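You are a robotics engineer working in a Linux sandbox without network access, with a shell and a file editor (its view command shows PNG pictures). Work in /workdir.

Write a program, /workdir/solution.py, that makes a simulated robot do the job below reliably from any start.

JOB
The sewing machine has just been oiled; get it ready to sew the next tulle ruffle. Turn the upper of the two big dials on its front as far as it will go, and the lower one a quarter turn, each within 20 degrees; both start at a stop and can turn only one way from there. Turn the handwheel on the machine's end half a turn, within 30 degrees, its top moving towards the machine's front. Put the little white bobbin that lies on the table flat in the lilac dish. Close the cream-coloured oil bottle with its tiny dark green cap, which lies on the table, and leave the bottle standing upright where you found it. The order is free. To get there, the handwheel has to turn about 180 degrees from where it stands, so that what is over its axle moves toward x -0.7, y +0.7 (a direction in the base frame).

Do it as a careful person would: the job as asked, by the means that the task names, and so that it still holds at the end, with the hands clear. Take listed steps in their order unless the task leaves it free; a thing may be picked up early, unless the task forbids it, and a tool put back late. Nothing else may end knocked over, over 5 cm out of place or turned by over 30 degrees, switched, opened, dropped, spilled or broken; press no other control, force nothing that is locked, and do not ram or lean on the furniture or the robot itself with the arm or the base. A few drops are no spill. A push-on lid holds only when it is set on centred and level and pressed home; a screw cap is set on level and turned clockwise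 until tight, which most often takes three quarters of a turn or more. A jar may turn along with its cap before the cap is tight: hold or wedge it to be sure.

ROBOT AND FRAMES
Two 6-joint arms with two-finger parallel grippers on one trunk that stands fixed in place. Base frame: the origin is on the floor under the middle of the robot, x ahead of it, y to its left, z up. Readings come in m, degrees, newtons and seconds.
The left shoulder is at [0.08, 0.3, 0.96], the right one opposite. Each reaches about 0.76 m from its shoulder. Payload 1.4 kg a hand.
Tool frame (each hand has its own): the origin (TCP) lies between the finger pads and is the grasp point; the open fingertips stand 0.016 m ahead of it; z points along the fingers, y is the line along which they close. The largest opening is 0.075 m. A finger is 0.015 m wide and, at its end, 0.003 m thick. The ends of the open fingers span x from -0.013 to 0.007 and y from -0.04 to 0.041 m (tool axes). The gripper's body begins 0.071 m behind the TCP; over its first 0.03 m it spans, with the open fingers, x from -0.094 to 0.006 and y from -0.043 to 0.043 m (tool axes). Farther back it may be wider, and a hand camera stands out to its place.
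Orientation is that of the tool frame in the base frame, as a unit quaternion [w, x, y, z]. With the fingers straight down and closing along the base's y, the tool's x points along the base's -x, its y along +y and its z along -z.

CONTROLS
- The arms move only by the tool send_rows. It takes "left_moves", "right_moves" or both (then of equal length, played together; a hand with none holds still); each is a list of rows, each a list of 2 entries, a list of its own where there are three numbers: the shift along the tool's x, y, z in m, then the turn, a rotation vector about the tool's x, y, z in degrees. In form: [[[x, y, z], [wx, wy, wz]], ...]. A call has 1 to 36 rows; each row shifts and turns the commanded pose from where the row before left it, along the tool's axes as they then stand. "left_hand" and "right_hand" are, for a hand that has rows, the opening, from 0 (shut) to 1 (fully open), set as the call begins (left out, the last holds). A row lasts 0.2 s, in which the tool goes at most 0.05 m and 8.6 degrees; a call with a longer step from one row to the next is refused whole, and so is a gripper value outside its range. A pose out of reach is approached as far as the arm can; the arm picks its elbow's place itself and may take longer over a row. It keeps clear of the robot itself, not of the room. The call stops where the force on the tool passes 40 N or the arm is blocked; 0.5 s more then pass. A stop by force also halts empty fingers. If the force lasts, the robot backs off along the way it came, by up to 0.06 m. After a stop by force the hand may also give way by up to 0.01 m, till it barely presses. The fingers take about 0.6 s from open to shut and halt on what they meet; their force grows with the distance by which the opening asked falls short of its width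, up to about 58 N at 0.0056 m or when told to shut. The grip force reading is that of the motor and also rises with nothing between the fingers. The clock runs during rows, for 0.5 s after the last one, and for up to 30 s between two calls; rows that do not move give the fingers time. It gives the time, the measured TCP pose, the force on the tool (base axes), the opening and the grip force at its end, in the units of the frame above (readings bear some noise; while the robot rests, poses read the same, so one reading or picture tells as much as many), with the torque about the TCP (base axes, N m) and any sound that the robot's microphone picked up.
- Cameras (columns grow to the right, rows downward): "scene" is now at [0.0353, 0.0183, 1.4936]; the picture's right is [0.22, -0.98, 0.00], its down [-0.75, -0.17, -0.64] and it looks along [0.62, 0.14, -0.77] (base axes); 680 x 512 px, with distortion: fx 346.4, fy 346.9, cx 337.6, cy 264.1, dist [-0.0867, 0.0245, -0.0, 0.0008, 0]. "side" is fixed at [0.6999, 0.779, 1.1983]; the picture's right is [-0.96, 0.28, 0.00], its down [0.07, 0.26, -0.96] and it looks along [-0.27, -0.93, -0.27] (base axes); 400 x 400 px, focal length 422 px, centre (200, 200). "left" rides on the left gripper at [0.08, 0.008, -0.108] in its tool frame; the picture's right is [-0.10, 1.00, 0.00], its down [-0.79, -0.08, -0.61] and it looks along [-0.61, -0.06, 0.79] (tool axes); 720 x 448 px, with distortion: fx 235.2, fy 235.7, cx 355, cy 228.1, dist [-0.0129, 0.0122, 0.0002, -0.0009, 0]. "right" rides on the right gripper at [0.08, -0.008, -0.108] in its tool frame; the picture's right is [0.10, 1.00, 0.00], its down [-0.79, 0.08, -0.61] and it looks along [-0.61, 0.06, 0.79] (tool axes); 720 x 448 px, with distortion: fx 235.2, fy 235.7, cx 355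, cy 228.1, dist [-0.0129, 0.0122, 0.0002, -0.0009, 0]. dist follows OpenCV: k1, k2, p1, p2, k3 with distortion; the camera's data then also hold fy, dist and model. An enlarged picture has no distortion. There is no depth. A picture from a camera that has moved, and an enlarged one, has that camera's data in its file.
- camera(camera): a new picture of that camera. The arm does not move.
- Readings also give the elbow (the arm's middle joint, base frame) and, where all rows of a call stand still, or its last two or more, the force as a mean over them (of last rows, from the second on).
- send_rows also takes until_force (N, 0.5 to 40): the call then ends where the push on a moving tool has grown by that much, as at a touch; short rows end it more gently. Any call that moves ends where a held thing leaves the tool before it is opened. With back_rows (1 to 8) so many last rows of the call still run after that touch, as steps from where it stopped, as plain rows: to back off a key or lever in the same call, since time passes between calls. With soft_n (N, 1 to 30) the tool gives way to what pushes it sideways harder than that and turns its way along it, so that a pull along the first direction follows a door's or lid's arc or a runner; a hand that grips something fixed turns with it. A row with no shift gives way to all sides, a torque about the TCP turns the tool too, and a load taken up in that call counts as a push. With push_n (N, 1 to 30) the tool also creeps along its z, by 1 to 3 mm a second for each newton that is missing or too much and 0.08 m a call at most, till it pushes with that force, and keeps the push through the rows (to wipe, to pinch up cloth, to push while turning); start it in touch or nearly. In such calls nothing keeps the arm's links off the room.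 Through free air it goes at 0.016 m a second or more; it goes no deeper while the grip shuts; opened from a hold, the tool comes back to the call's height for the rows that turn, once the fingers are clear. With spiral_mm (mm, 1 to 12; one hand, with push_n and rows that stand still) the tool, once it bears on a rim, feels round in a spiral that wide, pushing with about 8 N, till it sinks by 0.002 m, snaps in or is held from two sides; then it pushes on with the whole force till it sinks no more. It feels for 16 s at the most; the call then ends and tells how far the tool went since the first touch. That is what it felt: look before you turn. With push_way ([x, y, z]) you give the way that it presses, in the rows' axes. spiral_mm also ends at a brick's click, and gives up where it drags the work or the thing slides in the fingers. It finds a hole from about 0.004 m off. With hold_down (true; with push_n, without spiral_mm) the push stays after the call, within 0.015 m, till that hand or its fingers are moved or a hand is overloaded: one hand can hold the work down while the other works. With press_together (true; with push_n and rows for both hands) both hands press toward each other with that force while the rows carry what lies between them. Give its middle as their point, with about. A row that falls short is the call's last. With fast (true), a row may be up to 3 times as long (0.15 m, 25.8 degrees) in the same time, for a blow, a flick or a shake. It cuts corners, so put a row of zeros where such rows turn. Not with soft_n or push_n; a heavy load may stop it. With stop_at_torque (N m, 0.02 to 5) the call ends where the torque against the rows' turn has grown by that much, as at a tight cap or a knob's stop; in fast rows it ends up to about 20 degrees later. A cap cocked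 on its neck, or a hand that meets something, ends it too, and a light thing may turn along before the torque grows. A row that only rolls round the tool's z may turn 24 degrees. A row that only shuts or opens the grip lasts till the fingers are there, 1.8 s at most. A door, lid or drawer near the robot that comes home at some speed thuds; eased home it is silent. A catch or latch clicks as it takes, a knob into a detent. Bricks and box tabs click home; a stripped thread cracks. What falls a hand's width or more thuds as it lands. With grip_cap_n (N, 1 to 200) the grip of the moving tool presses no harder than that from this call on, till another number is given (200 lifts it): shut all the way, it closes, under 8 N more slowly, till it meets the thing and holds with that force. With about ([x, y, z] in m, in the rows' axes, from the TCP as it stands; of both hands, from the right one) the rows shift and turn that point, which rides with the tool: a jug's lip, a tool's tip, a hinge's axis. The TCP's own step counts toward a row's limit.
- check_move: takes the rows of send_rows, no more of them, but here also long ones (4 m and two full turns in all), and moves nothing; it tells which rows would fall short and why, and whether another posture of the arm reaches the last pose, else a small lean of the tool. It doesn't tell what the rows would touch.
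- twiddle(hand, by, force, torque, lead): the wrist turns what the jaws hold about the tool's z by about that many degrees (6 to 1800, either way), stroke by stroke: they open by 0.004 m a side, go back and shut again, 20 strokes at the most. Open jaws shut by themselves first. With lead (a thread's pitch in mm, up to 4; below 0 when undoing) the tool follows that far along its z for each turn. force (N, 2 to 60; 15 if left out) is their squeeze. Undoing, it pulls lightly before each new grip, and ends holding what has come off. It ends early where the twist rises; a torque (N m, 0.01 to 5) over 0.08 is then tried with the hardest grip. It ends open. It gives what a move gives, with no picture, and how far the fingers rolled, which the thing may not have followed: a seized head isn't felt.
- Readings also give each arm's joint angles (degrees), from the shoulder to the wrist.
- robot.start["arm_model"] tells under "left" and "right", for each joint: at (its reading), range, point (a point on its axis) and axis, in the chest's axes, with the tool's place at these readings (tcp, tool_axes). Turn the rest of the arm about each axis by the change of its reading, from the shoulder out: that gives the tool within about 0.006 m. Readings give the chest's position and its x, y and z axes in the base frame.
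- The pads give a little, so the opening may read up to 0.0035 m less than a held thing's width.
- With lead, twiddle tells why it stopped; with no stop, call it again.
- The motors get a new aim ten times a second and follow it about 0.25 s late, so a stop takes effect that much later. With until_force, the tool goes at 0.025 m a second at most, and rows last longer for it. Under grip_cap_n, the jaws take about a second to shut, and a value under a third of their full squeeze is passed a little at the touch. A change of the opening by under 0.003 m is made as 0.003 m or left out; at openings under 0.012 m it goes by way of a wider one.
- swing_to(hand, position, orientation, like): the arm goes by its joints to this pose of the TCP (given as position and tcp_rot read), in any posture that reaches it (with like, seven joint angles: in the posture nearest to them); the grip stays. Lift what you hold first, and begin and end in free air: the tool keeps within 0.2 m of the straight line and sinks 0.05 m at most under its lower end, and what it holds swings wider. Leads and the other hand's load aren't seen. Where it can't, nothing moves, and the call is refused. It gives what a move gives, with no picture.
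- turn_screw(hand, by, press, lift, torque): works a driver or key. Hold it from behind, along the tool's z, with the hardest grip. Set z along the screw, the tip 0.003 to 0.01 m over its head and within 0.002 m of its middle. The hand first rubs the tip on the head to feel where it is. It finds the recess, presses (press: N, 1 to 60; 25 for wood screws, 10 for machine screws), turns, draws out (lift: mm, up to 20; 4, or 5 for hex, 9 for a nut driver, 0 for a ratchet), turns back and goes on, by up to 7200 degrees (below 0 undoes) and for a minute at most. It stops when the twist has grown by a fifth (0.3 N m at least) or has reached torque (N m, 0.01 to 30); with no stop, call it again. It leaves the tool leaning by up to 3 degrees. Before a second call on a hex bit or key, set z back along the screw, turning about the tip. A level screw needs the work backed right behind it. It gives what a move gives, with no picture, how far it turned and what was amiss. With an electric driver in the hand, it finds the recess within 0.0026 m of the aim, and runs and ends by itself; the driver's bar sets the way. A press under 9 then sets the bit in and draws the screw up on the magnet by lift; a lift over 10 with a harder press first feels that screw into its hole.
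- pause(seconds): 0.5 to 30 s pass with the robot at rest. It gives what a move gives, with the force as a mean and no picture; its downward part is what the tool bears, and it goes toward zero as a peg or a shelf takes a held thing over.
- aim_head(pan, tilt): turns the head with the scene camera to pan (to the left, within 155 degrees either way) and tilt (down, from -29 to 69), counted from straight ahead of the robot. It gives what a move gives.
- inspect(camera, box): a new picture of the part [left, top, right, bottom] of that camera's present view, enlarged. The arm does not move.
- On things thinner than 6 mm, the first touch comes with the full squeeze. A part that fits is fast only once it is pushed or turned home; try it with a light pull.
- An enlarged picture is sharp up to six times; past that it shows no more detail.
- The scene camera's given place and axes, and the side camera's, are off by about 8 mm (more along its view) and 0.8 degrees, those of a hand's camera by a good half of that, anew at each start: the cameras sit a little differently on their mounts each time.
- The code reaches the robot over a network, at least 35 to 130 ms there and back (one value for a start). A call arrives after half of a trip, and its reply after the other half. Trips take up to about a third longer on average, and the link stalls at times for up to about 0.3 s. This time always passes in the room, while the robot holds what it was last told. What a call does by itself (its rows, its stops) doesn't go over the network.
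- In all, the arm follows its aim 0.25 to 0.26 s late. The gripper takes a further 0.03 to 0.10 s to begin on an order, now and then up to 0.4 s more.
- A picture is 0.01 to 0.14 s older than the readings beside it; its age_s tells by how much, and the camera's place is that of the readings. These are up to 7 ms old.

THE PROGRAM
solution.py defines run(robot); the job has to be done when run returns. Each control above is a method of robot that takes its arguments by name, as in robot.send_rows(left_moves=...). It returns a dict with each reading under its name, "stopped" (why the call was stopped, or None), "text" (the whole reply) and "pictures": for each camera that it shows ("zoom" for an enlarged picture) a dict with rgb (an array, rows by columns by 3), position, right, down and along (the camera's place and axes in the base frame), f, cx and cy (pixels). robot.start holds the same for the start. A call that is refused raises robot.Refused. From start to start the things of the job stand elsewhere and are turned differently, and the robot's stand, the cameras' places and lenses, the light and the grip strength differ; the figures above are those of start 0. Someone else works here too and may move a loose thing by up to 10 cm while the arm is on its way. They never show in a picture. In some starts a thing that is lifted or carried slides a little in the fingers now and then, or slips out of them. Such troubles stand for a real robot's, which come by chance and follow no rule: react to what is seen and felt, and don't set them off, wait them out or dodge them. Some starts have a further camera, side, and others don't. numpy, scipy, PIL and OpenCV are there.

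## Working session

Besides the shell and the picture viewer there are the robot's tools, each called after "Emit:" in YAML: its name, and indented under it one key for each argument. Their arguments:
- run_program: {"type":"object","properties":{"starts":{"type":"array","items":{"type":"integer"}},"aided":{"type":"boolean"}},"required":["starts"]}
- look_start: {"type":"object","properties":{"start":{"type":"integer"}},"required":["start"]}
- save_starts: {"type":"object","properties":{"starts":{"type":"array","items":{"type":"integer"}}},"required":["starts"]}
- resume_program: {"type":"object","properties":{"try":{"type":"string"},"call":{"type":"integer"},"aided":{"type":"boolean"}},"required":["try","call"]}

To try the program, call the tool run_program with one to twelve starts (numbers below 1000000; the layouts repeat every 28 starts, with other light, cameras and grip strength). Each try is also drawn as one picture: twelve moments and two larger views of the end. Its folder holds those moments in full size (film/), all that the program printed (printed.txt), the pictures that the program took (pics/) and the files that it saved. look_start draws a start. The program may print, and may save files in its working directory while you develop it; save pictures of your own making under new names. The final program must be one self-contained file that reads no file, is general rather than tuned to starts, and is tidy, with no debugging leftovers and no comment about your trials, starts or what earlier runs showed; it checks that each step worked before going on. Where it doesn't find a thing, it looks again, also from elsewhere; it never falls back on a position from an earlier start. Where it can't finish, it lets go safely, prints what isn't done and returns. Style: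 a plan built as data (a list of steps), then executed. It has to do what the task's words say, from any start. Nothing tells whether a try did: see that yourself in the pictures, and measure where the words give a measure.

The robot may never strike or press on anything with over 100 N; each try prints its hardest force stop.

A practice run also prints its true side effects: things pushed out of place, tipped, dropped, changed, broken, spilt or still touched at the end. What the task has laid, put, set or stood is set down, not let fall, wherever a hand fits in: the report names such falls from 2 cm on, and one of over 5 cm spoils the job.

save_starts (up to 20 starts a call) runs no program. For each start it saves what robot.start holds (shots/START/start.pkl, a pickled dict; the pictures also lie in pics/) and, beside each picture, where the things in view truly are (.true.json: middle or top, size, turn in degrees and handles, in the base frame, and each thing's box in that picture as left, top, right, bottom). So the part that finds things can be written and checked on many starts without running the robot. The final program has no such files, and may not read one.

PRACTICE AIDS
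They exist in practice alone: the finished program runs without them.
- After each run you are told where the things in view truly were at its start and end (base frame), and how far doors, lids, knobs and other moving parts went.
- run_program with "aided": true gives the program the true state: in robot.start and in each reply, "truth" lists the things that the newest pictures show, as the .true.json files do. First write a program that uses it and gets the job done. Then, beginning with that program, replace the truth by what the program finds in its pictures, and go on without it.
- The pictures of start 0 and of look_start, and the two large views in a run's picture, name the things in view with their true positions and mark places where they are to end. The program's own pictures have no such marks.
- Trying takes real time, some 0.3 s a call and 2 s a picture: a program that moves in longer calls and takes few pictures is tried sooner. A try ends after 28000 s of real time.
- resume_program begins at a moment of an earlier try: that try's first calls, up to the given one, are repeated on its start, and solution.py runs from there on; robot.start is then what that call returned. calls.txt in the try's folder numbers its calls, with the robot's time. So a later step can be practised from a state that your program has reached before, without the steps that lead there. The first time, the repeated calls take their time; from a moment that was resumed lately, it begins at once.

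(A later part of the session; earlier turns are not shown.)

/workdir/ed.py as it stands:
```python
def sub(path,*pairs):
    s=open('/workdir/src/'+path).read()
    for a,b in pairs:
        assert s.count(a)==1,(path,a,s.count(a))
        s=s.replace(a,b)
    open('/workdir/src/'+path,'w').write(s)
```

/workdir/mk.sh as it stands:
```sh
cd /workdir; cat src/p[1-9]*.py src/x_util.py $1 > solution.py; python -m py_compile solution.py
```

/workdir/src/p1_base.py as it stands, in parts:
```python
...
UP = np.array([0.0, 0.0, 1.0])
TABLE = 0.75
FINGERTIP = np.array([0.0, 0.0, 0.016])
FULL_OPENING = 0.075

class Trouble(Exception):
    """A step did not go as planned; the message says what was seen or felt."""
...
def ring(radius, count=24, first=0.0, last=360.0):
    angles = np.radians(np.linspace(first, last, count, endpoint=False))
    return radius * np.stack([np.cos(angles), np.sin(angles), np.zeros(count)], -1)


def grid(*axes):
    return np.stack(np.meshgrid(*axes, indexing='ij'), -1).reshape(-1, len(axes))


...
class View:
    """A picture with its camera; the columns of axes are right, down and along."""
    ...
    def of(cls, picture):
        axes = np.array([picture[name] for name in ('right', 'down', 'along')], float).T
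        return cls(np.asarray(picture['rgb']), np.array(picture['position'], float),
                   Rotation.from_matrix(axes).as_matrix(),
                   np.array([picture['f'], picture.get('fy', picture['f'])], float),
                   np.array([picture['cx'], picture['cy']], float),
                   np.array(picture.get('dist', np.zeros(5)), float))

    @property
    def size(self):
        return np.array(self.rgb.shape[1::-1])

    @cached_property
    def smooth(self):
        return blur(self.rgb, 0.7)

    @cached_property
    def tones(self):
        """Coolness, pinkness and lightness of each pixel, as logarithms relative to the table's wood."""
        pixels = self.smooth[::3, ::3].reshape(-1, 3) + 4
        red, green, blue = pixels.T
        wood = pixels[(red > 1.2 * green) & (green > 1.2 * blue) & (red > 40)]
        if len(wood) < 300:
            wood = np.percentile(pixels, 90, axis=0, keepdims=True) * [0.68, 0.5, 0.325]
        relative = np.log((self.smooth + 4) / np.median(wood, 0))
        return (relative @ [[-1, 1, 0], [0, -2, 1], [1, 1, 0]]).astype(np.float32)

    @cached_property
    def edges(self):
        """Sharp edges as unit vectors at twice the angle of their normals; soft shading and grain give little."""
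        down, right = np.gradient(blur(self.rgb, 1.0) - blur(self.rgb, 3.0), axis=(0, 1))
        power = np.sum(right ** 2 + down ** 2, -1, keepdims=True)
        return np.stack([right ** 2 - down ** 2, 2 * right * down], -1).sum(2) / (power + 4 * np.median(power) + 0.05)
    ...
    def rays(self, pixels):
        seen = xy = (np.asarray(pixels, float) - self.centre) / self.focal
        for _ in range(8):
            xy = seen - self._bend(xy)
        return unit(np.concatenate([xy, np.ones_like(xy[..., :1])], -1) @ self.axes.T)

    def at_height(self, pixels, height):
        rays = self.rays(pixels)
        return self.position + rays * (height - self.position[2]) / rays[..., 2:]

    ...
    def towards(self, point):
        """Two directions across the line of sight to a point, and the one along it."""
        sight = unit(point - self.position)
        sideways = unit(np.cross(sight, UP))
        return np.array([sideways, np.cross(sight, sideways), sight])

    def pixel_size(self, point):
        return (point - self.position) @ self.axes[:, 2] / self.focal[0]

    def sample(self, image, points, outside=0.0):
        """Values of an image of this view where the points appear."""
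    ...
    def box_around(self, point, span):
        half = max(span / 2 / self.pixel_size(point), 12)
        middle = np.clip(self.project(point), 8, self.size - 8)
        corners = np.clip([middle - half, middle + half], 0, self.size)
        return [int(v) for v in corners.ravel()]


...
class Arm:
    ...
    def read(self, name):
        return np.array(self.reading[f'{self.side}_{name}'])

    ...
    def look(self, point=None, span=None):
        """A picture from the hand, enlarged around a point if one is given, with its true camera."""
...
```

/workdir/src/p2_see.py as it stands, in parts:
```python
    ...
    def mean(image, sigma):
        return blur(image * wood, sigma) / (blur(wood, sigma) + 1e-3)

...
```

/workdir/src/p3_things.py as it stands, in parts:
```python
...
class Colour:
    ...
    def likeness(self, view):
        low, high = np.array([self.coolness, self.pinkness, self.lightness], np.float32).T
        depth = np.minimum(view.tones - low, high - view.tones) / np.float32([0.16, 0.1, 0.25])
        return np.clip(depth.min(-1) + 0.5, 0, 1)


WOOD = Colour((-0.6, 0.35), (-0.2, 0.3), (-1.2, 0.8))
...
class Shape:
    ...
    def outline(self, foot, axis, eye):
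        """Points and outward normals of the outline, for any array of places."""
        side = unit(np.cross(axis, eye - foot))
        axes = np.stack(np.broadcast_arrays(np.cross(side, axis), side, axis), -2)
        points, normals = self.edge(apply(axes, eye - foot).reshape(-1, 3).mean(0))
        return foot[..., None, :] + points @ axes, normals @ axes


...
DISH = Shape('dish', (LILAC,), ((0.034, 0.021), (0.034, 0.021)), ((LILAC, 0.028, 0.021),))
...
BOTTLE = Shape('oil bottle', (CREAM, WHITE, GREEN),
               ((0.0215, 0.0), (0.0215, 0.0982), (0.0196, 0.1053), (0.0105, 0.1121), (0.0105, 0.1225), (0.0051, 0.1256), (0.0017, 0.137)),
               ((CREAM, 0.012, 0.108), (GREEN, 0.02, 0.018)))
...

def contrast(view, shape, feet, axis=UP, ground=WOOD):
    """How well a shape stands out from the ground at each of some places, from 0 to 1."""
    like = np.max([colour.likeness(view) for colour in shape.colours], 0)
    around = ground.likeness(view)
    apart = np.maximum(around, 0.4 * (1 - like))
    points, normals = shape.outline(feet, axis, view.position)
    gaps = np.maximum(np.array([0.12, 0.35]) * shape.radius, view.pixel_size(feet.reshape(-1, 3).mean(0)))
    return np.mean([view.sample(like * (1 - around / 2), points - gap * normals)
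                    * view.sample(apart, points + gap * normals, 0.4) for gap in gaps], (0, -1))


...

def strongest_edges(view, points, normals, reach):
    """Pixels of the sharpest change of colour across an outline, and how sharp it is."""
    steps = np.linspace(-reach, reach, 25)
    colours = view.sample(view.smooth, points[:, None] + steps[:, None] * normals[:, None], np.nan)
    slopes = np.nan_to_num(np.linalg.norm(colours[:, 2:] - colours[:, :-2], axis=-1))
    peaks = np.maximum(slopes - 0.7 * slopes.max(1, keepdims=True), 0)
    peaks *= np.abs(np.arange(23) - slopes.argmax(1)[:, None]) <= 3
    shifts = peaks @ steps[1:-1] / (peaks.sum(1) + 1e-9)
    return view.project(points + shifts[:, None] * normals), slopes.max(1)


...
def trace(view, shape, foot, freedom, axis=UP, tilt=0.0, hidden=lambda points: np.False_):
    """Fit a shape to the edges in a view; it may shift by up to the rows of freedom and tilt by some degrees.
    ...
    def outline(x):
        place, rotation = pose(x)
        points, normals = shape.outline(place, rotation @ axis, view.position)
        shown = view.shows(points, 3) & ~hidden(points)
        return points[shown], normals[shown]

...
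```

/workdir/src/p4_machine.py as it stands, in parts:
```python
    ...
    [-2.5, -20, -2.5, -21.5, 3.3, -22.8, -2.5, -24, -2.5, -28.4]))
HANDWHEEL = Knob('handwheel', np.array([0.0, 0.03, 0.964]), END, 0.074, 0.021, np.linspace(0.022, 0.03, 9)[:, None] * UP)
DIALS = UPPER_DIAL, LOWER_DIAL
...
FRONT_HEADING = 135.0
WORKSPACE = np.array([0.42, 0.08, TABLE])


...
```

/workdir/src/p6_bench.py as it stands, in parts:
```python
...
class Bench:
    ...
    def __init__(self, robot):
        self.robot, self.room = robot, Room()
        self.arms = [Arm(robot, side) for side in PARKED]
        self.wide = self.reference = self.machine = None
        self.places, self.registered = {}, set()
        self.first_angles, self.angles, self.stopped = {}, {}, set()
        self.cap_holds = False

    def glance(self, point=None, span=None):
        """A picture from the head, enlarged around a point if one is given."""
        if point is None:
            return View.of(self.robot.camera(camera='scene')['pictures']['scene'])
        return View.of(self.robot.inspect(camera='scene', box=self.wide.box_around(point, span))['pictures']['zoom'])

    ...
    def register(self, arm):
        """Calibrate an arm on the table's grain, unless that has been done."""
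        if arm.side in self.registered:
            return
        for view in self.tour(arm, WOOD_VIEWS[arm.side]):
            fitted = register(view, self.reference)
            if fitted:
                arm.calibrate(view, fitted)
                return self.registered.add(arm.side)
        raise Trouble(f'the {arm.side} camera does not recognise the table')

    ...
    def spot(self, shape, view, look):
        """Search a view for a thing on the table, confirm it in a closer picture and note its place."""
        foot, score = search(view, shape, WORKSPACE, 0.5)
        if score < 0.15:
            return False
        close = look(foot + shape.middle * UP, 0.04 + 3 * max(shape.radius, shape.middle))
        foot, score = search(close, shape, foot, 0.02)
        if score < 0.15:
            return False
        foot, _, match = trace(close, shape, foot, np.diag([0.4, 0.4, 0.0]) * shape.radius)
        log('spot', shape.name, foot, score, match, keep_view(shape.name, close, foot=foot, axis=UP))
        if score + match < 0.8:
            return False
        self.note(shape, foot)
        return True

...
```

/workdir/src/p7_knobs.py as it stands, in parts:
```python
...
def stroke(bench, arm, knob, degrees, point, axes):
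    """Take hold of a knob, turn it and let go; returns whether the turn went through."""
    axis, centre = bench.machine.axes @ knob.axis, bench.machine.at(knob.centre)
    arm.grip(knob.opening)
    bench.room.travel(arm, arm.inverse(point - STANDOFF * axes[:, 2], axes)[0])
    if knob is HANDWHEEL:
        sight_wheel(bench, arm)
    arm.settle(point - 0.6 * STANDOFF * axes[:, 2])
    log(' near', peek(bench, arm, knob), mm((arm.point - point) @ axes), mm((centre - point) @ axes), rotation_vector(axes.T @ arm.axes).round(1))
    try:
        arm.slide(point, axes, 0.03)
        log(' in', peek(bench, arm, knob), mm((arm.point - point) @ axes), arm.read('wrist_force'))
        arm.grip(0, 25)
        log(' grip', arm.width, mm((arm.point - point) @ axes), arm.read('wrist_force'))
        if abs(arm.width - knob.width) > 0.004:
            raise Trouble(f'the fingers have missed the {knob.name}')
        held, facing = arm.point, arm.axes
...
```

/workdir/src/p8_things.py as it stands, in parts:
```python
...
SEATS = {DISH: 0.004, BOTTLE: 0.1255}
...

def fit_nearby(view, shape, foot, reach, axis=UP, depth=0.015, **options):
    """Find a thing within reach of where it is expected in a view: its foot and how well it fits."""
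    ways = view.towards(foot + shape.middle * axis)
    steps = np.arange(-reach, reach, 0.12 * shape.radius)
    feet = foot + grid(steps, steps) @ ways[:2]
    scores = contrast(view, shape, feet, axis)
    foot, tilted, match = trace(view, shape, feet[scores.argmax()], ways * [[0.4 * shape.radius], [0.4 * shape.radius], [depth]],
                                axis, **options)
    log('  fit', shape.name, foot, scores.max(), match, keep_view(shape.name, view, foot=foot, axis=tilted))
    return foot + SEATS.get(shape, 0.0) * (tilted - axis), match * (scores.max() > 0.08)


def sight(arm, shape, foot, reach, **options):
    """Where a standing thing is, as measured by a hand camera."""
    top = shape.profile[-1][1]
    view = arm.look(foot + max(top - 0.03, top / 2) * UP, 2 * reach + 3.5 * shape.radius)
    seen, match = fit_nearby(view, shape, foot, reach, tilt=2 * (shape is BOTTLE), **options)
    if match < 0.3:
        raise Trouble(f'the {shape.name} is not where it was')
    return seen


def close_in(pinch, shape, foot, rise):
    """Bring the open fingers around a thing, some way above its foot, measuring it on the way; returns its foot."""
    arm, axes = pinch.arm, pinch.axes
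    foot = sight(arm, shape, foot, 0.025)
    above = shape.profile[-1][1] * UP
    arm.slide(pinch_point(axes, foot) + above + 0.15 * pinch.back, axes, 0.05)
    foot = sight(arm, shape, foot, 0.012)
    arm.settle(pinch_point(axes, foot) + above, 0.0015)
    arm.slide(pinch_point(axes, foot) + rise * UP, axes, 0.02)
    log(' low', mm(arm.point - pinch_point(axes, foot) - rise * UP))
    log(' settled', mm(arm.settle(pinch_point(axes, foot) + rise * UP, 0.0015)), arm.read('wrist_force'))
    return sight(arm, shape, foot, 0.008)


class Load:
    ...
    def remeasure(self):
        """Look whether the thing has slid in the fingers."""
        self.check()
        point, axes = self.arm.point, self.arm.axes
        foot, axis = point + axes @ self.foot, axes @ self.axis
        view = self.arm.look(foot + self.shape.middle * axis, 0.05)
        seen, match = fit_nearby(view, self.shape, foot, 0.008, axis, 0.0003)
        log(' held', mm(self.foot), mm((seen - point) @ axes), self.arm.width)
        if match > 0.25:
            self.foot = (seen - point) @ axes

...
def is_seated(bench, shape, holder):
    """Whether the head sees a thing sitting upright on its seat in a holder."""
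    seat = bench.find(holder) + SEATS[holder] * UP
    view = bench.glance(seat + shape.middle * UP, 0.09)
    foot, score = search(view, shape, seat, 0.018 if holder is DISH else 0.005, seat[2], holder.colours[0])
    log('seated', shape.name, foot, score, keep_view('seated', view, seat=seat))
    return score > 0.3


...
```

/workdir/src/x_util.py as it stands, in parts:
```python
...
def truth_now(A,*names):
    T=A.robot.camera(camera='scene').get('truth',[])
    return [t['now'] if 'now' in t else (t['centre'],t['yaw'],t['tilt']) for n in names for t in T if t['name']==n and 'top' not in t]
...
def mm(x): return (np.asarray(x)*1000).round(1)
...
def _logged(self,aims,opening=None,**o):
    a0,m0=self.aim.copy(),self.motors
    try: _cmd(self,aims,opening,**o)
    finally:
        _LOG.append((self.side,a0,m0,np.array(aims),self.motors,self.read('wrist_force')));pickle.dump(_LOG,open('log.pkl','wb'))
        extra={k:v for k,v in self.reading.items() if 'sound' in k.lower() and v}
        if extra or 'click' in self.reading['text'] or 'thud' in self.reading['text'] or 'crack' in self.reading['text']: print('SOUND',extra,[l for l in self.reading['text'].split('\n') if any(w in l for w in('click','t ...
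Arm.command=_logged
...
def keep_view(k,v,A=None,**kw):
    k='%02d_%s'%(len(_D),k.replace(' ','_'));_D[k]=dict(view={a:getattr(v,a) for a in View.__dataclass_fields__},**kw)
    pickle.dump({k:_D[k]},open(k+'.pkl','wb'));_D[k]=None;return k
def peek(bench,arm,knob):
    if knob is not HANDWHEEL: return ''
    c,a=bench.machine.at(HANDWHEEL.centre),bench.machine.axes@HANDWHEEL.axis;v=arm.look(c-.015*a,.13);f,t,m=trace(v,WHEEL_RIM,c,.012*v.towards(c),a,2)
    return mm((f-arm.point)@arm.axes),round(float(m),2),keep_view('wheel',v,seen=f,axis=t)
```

```bash
cd /workdir && python - <<'E'
from ed import sub
s=open('src/p1_base.py').read()
a=s.index("    @cached_property\n    def tones");b=s.index("        return (relative @")
s=s[:a]+'''    @cached_property
    def wood(self):
        """The colour of the table's wood."""
        pixels = self.smooth[::3, ::3].reshape(-1, 3) + 4
        red, green, blue = pixels.T
        wood = pixels[(red > 1.2 * green) & (green > 1.2 * blue) & (red > 40)]
        return np.median(wood, 0) if len(wood) > 300 else np.percentile(pixels, 90, axis=0) * [0.68, 0.5, 0.325]

    @cached_property
    def tones(self):
        """Coolness, pinkness and lightness of each pixel, as logarithms relative to the table's wood."""
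        relative = np.log((self.smooth + 4) / self.wood)
'''+s[b:]
open('src/p1_base.py','w').write(s)
sub('p6_bench.py',
("        return View.of(self.robot.inspect(camera='scene', box=self.wide.box_around(point, span))['pictures']['zoom'])",
"""        view = View.of(self.robot.inspect(camera='scene', box=self.wide.box_around(point, span))['pictures']['zoom'])
        if self.reference:
            view.wood = self.reference.wood
        return view"""),
("self.places, self.registered = {}, set()","self.places, self.offsets = {}, {}"),
('''unless that has been done."""
        if arm.side in self.registered:
            return
''','''or return to that calibration."""
        if arm in self.offsets:
            arm.offset = self.offsets[arm]
            return
'''),
("                return self.registered.add(arm.side)\n","                self.offsets[arm] = arm.offset\n                return\n"),
("""        foot, score = search(close, shape, foot, 0.02)
        if score < 0.15:
            return False
        foot, _, match = trace(close, shape, foot, np.diag([0.4, 0.4, 0.0]) * shape.radius)
""","""        foot, _, match = trace(close, shape, foot, np.diag([0.01, 0.01, 0.0]))
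"""),("if score + match < 0.8:","if match < 0.45:"),
("search(view, shape, WORKSPACE, 0.5)","search(view, shape)"))
sub('p4_machine.py',("np.linspace(0.022, 0.03, 9)[:, None] * UP)","grid([0], [0.002], np.linspace(0.022, 0.03, 9)))"),("WORKSPACE = np.array([0.42, 0.08, TABLE])\n",""))
sub('p1_base.py',("TABLE = 0.75\n","TABLE = 0.75\nWORKSPACE = np.array([0.42, 0.08, TABLE])\n"))
s=open('src/p3_things.py').read()
a=s.index("def contrast(");b=s.index("def strongest_edges")
s=s[:a]+'''def contrast(view, shape, feet):
    """How well an upright shape stands out from the wood at each of some places, from 0 to 1."""
    like = np.max([colour.likeness(view) for colour in shape.colours], 0)
    around = WOOD.likeness(view)
    apart = np.maximum(around, 0.4 * (1 - like))
    points, normals = shape.outline(feet, UP, view.position)
    gaps = np.maximum(np.array([0.12, 0.35]) * shape.radius, view.pixel_size(feet.reshape(-1, 3).mean(0)))
    return np.mean([view.sample(like * (1 - around / 2), points - gap * normals)
                    * view.sample(apart, points + gap * normals, 0.4) for gap in gaps], (0, -1))


def search(view, shape):
    """The likeliest place of an upright shape's foot on the table, by its colours, and its score."""
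    stride = max(int(0.1 * shape.radius / np.linalg.norm(view.position - WORKSPACE) * view.focal[0]), 1)
    level = shape.telltales[0][2]
    pixels = grid(*(np.arange(0, size, stride) for size in view.size))
    feet = view.at_height(pixels, TABLE + level) - level * UP
    feet = feet[(np.linalg.norm(feet - WORKSPACE, axis=1) < 0.5) & (view.rays(pixels)[:, 2] < 0)]
    scores = np.ones(len(feet))
    for colour, radius, level in shape.telltales:
        seen = view.sample(colour.likeness(view), feet[:, None] + ring(radius, 8) + level * UP).mean(1)
        scores *= np.minimum(seen / (0.2 if shape.radius > radius > 0.9 * shape.radius else 0.8), 1)
        feet, scores = feet[scores > 0.3], scores[scores > 0.3]
    if not len(feet):
        return None, 0.0
    scores *= np.concatenate([contrast(view, shape, part) for part in np.array_split(feet, len(feet) // 4000 + 1)])
    return feet[scores.argmax()], scores.max()


'''+s[b:]
open('src/p3_things.py','w').write(s)
s=open('src/p8_things.py').read()
a=s.index("def fit_nearby(");b=s.index("def close_in(")
s=s[:a]+'''def sight(arm, shape, foot, reach, **options):
    """Where a standing thing is, as measured by a hand camera within reach of where it is expected."""
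    top = shape.profile[-1][1]
    focus = foot + max(top - 0.03, top / 2) * UP
    view = arm.look(focus, 2 * reach + 3.5 * shape.radius)
    freedom = view.towards(focus) * [[reach], [reach], [0.015]]
    seen, axis, match = trace(view, shape, foot, freedom, tilt=2 * (shape is BOTTLE), **options)
    log('  fit', shape.name, mm(seen + SEATS.get(shape, 0.0) * (axis - UP) - foot), match, keep_view(shape.name, view, foot=seen, axis=axis))
    if match < 0.38:
        raise Trouble(f'the {shape.name} is not where it was')
    return seen + SEATS.get(shape, 0.0) * (axis - UP)


'''+s[b:]
open('src/p8_things.py','w').write(s)
sub('p8_things.py',
("seen, match = fit_nearby(view, self.shape, foot, 0.008, axis, 0.0003)","seen, _, match = trace(view, self.shape, foot, view.towards(foot) * [[0.003], [0.008], [0.0003]], axis)"),
("self.arm.width)\n        if match > 0.25:","self.arm.width, match, keep_view(self.shape.name, view, foot=seen, axis=axis))\n        if match > 0.3:"),
("""    foot, score = search(view, shape, seat, 0.018 if holder is DISH else 0.005, seat[2], holder.colours[0])
    log('seated', shape.name, foot, score, keep_view('seated', view, seat=seat))
    return score > 0.3""","""    foot, _, match = trace(view, shape, seat, np.diag([1, 1, 0]) * (0.016 if holder is DISH else 0.004))
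    log('seated', shape.name, mm(foot - seat), match, keep_view(shape.name, view, foot=foot, axis=UP))
    return match > 0.5"""))
s=open('src/p7_knobs.py').read()
s=''.join(l for l in s.splitlines(True) if "log(' near'" not in l).replace("peek(bench, arm, knob), ","")
open('src/p7_knobs.py','w').write(s)
s=open('src/x_util.py').read()
s=s.replace("    T=A.robot.camera(camera='scene').get('truth',[])","    if 'truth' not in A.robot.start: return ''\n    T=A.robot.camera(camera='scene').get('truth',[])")
s=s[:s.index("def peek")]+'''import builtins,atexit
_F=open('log.txt','w')
def print(*a,**k): builtins.print(*a,**k);builtins.print(*a,file=_F,flush=True)
def log(*a): builtins.print(*[np.round(x,3 if isinstance(x,float) else 4) if isinstance(x,(float,np.ndarray,np.floating)) else x for x in a],file=_F,flush=True)
'''
s=s.replace("print('SOUND'","log('SOUND'")
open('src/x_util.py','w').write(s)
E
sh mk.sh /dev/null
```

```text
(no output)
```

Emit:
run_program:
  starts: [0,1,7]

```text
start 0: the program ran to its end; ended at 741 s after 440 calls; force stops 0; side effects: oil bottle tipped; oil bottle on the floor; oil bottle/cap on the floor; oil bottle was pushed out of place; picture: runs/023_start0/film.png
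truly, at the start (base frame, m): stitch length dial middle [0.772, 0.103, 0.971], turned to 0.0 degrees (shut 0.0, open 180.0); stitch pattern dial middle [0.77, 0.101, 0.873], turned to 0.0 degrees (shut 0.0, open 180.0); handwheel middle [0.769, -0.012, 0.964], turned to 0.0 degrees (shut 0.0, open 360.0); wound bobbin middle [0.441, 0.151, 0.756], turned -2.0 degrees; lilac dish top [0.396, 0.071, 0.754], turned -142.0 degrees; machine oil bottle middle [0.493, -0.135, 0.818], turned 40.0 degrees; starch spray bottle middle [0.627, -0.172, 0.865], turned 173.0 degrees; lilac dish middle [0.396, 0.071, 0.761], turned -142.0 degrees; starch spray trigger middle [0.63, -0.15, 0.94], turned to -0.0 degrees (shut 0.0, open 22.0); gathered tulle ruffle middle [0.681, 0.338, 0.78], its own corners [[0.586, 0.308, 0.751], [0.715, 0.427, 0.786], [0.722, 0.435, 0.812], [0.605, 0.328, 0.816]], 44% lying open; starch spray bottle middle [0.709, -0.169, 0.865], turned 177.0 degrees; starch spray trigger middle [0.71, -0.148, 0.94], turned to -0.0 degrees (shut 0.0, open 22.0); sewing machine plug middle [0.272, 0.06, 0.668], turned -45.0 degrees; oil bottle cap middle [0.665, -0.085, 0.757], turned -135.0 degrees; flowered saucer middle [0.639, 0.029, 0.764], turned -135.0 degrees; power switch middle [0.746, 0.027, 0.861], turned to 14.0 degrees (shut -14.0, open 14.0)
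truly, at the end (base frame, m): stitch length dial middle [0.772, 0.103, 0.971], turned to 179.9 degrees (shut 0.0, open 180.0); stitch pattern dial middle [0.77, 0.101, 0.873], turned to 89.9 degrees (shut 0.0, open 180.0); handwheel middle [0.769, -0.012, 0.964], turned to 168.8 degrees (shut 0.0, open 360.0); wound bobbin middle [0.394, 0.073, 0.76], turned -11.0 degrees; lilac dish top [0.396, 0.071, 0.754], turned -142.0 degrees; machine oil bottle middle [-0.24, -0.856, 0.021], turned 123.0 degrees; starch spray trigger middle [0.63, -0.15, 0.94], turned to -0.0 degrees (shut 0.0, open 22.0); starch spray bottle middle [0.627, -0.172, 0.865], turned 173.0 degrees; starch spray trigger middle [0.71, -0.148, 0.94], turned to -0.0 degrees (shut 0.0, open 22.0); starch spray bottle middle [0.709, -0.169, 0.865], turned 177.0 degrees; tulle roll middle [0.615, -0.742, 1.22], turned -135.0 degrees
truly, parts that move: stitch length dial turns from 0 (shut) to 180 (open) degrees: 0 at the start, 0 to 179.9 on the way, 179.9 at the end; stitch pattern dial turns from 0 (shut) to 180 (open) degrees: 0 at the start, 0 to 89.9 on the way, 89.9 at the end; handwheel turns from 0 (shut) to 360 (open) degrees: 0 at the start, -0.3 to 181.7 on the way, 168.8 at the end; starch spray trigger turns from 0 (shut) to 22 (open) degrees: -0 at the start, -0 to -0 on the way, -0 at the end; starch spray trigger turns from 0 (shut) to 22 (open) degrees: -0 at the start, -0 to -0 on the way, -0 at the end; power switch turns from -14 (shut) to 14 (open) degrees: 14 at the start, 14 to 14 on the way, 14 at the end; bobbin winder slides from 0 (shut) to 8 (open) mm: 0 at the start, 0 to 0 on the way, 0 at the end; winder shaft turns from 0 (shut) to 360 (open) degrees: -0 at the start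, -0 to -0 on the way, 0 at the end
close the oil bottle: the oil bottle is nowhere to be seen
Not done: close the oil bottle.

start 1: the program ran to its end; ended at 620 s after 380 calls; force stops 0; side effects: none; picture: runs/023_start1/film.png
truly, at the start (base frame, m): stitch length dial middle [0.631, 0.244, 0.971], turned to 0.0 degrees (shut 0.0, open 180.0); stitch pattern dial middle [0.628, 0.243, 0.873], turned to 0.0 degrees (shut 0.0, open 180.0); handwheel middle [0.628, 0.13, 0.964], turned to 0.0 degrees (shut 0.0, open 360.0); wound bobbin middle [0.308, 0.312, 0.756], turned -172.0 degrees; lilac dish top [0.262, 0.202, 0.754], turned -87.0 degrees; machine oil bottle middle [0.407, 0.071, 0.818], turned -66.0 degrees; flowered saucer middle [0.498, 0.17, 0.764], turned -135.0 degrees; lilac dish middle [0.262, 0.202, 0.761], turned -87.0 degrees; sewing pin middle [0.493, 0.157, 0.757], turned -165.0 degrees; power switch middle [0.604, 0.169, 0.861], turned to 14.0 degrees (shut -14.0, open 14.0); gathered tulle ruffle middle [0.54, 0.479, 0.78], its own corners [[0.445, 0.45, 0.751], [0.574, 0.569, 0.786], [0.581, 0.576, 0.812], [0.464, 0.469, 0.816]], 44% lying open; starch spray bottle middle [0.486, -0.03, 0.865], turned 173.0 degrees; bobbin winder middle [0.64, 0.191, 1.029], slid to 0.0 (shut 0.0, open 0.008); oil bottle cap middle [0.523, 0.057, 0.757], turned -135.0 degrees; starch spray trigger middle [0.489, -0.009, 0.94], turned to -0.0 degrees (shut 0.0, open 22.0); starch spray bottle middle [0.568, -0.028, 0.865], turned 177.0 degrees
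truly, at the end (base frame, m): stitch length dial middle [0.631, 0.244, 0.971], turned to 179.6 degrees (shut 0.0, open 180.0); stitch pattern dial middle [0.628, 0.243, 0.873], turned to 88.0 degrees (shut 0.0, open 180.0); handwheel middle [0.628, 0.13, 0.964], turned to 181.6 degrees (shut 0.0, open 360.0); wound bobbin middle [0.258, 0.203, 0.76], turned 158.0 degrees; lilac dish top [0.262, 0.202, 0.754], turned -87.0 degrees; machine oil bottle middle [0.403, 0.075, 0.818], turned -69.0 degrees; tulle roll middle [0.474, -0.601, 1.22], turned -135.0 degrees; tulle roll middle [0.417, -0.7, 1.22], turned -135.0 degrees; starch spray trigger middle [0.489, -0.009, 0.94], turned to -0.0 degrees (shut 0.0, open 22.0); gathered tulle ruffle middle [0.54, 0.479, 0.78], its own corners [[0.445, 0.45, 0.751], [0.574, 0.569, 0.786], [0.581, 0.576, 0.812], [0.464, 0.469, 0.816]], 44% lying open; starch spray bottle middle [0.486, -0.03, 0.865], turned 173.0 degrees; starch spray trigger middle [0.569, -0.006, 0.94], turned to -0.0 degrees (shut 0.0, open 22.0); starch spray bottle middle [0.568, -0.028, 0.865], turned 177.0 degrees
truly, parts that move: stitch length dial turns from 0 (shut) to 180 (open) degrees: 0 at the start, 0 to 179.6 on the way, 179.6 at the end; stitch pattern dial turns from 0 (shut) to 180 (open) degrees: 0 at the start, 0 to 88 on the way, 88 at the end; handwheel turns from 0 (shut) to 360 (open) degrees: 0 at the start, 0 to 181.6 on the way, 181.6 at the end; power switch turns from -14 (shut) to 14 (open) degrees: 14 at the start, 14 to 14 on the way, 14 at the end; bobbin winder slides from 0 (shut) to 8 (open) mm: 0 at the start, 0 to 0 on the way, 0 at the end; starch spray trigger turns from 0 (shut) to 22 (open) degrees: -0 at the start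, -0 to -0 on the way, -0 at the end; winder shaft turns from 0 (shut) to 360 (open) degrees: -0 at the start, -0 to -0 on the way, -0 at the end; starch spray trigger turns from 0 (shut) to 22 (open) degrees: -0 at the start, -0 to -0 on the way, -0 at the end
Not done: close the oil bottle.

start 7: the program ran to its end; ended at 364 s after 207 calls; force stops 0; side effects: none; picture: runs/023_start7/film.png
truly, at the start (base frame, m): stitch length dial middle [0.631, 0.174, 0.971], turned to 0.0 degrees (shut 0.0, open 180.0); stitch pattern dial middle [0.628, 0.172, 0.873], turned to 0.0 degrees (shut 0.0, open 180.0); handwheel middle [0.628, 0.059, 0.964], turned to 0.0 degrees (shut 0.0, open 360.0); wound bobbin middle [0.251, 0.238, 0.756], turned -141.0 degrees; lilac dish top [0.235, 0.136, 0.754], turned 84.0 degrees; machine oil bottle middle [0.372, 0.001, 0.818], turned 145.0 degrees; gathered tulle ruffle middle [0.54, 0.408, 0.78], its own corners [[0.445, 0.379, 0.751], [0.574, 0.498, 0.786], [0.581, 0.505, 0.812], [0.464, 0.399, 0.816]], 44% lying open; starch spray bottle middle [0.486, -0.101, 0.865], turned 173.0 degrees; starch spray trigger middle [0.489, -0.079, 0.94], turned to -0.0 degrees (shut 0.0, open 22.0); flowered saucer middle [0.498, 0.1, 0.764], turned -135.0 degrees; starch spray bottle middle [0.568, -0.099, 0.865], turned 177.0 degrees; lilac dish middle [0.235, 0.136, 0.761], turned 84.0 degrees; starch spray trigger middle [0.569, -0.077, 0.94], turned to -0.0 degrees (shut 0.0, open 22.0); power switch middle [0.604, 0.098, 0.861], turned to 14.0 degrees (shut -14.0, open 14.0); bobbin winder middle [0.64, 0.121, 1.029], slid to 0.0 (shut 0.0, open 0.008); oil bottle cap middle [0.523, -0.014, 0.757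], turned -135.0 degrees
truly, at the end (base frame, m): stitch length dial middle [0.631, 0.174, 0.971], turned to 179.9 degrees (shut 0.0, open 180.0); stitch pattern dial middle [0.628, 0.172, 0.873], turned to 89.7 degrees (shut 0.0, open 180.0); handwheel middle [0.627, 0.059, 0.964], turned to 179.5 degrees (shut 0.0, open 360.0); wound bobbin middle [0.235, 0.137, 0.76], turned -165.0 degrees; lilac dish top [0.235, 0.136, 0.754], turned 84.0 degrees; machine oil bottle middle [0.377, -0.004, 0.818], turned 145.0 degrees; tulle roll middle [0.474, -0.672, 1.22], turned -135.0 degrees; starch spray trigger middle [0.489, -0.079, 0.94], turned to -0.0 degrees (shut 0.0, open 22.0); starch spray trigger middle [0.569, -0.077, 0.94], turned to -0.0 degrees (shut 0.0, open 22.0); starch spray bottle middle [0.486, -0.101, 0.865], turned 173.0 degrees; starch spray bottle middle [0.568, -0.099, 0.865], turned 177.0 degrees; tulle roll middle [0.417, -0.771, 1.22], turned -135.0 degrees; gathered tulle ruffle middle [0.54, 0.408, 0.78], its own corners [[0.445, 0.379, 0.751], [0.574, 0.498, 0.786], [0.581, 0.505, 0.812], [0.464, 0.399, 0.816]], 44% lying open; oil bottle cap middle [0.377, -0.004, 0.883], turned -150.0 degrees
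truly, parts that move: stitch length dial turns from 0 (shut) to 180 (open) degrees: 0 at the start, 0 to 179.9 on the way, 179.9 at the end; stitch pattern dial turns from 0 (shut) to 180 (open) degrees: 0 at the start, 0 to 89.7 on the way, 89.7 at the end; handwheel turns from 0 (shut) to 360 (open) degrees: 0 at the start, 0 to 179.5 on the way, 179.5 at the end; starch spray trigger turns from 0 (shut) to 22 (open) degrees: -0 at the start, -0 to -0 on the way, -0 at the end; starch spray trigger turns from 0 (shut) to 22 (open) degrees: -0 at the start, -0 to -0 on the way, -0 at the end; power switch turns from -14 (shut) to 14 (open) degrees: 14 at the start, 14 to 14 on the way, 14 at the end; bobbin winder slides from 0 (shut) to 8 (open) mm: 0 at the start, 0 to 0 on the way, 0 at the end; winder shaft turns from 0 (shut) to 360 (open) degrees: -0 at the start, -0 to -0 on the way, -0 at the end
```

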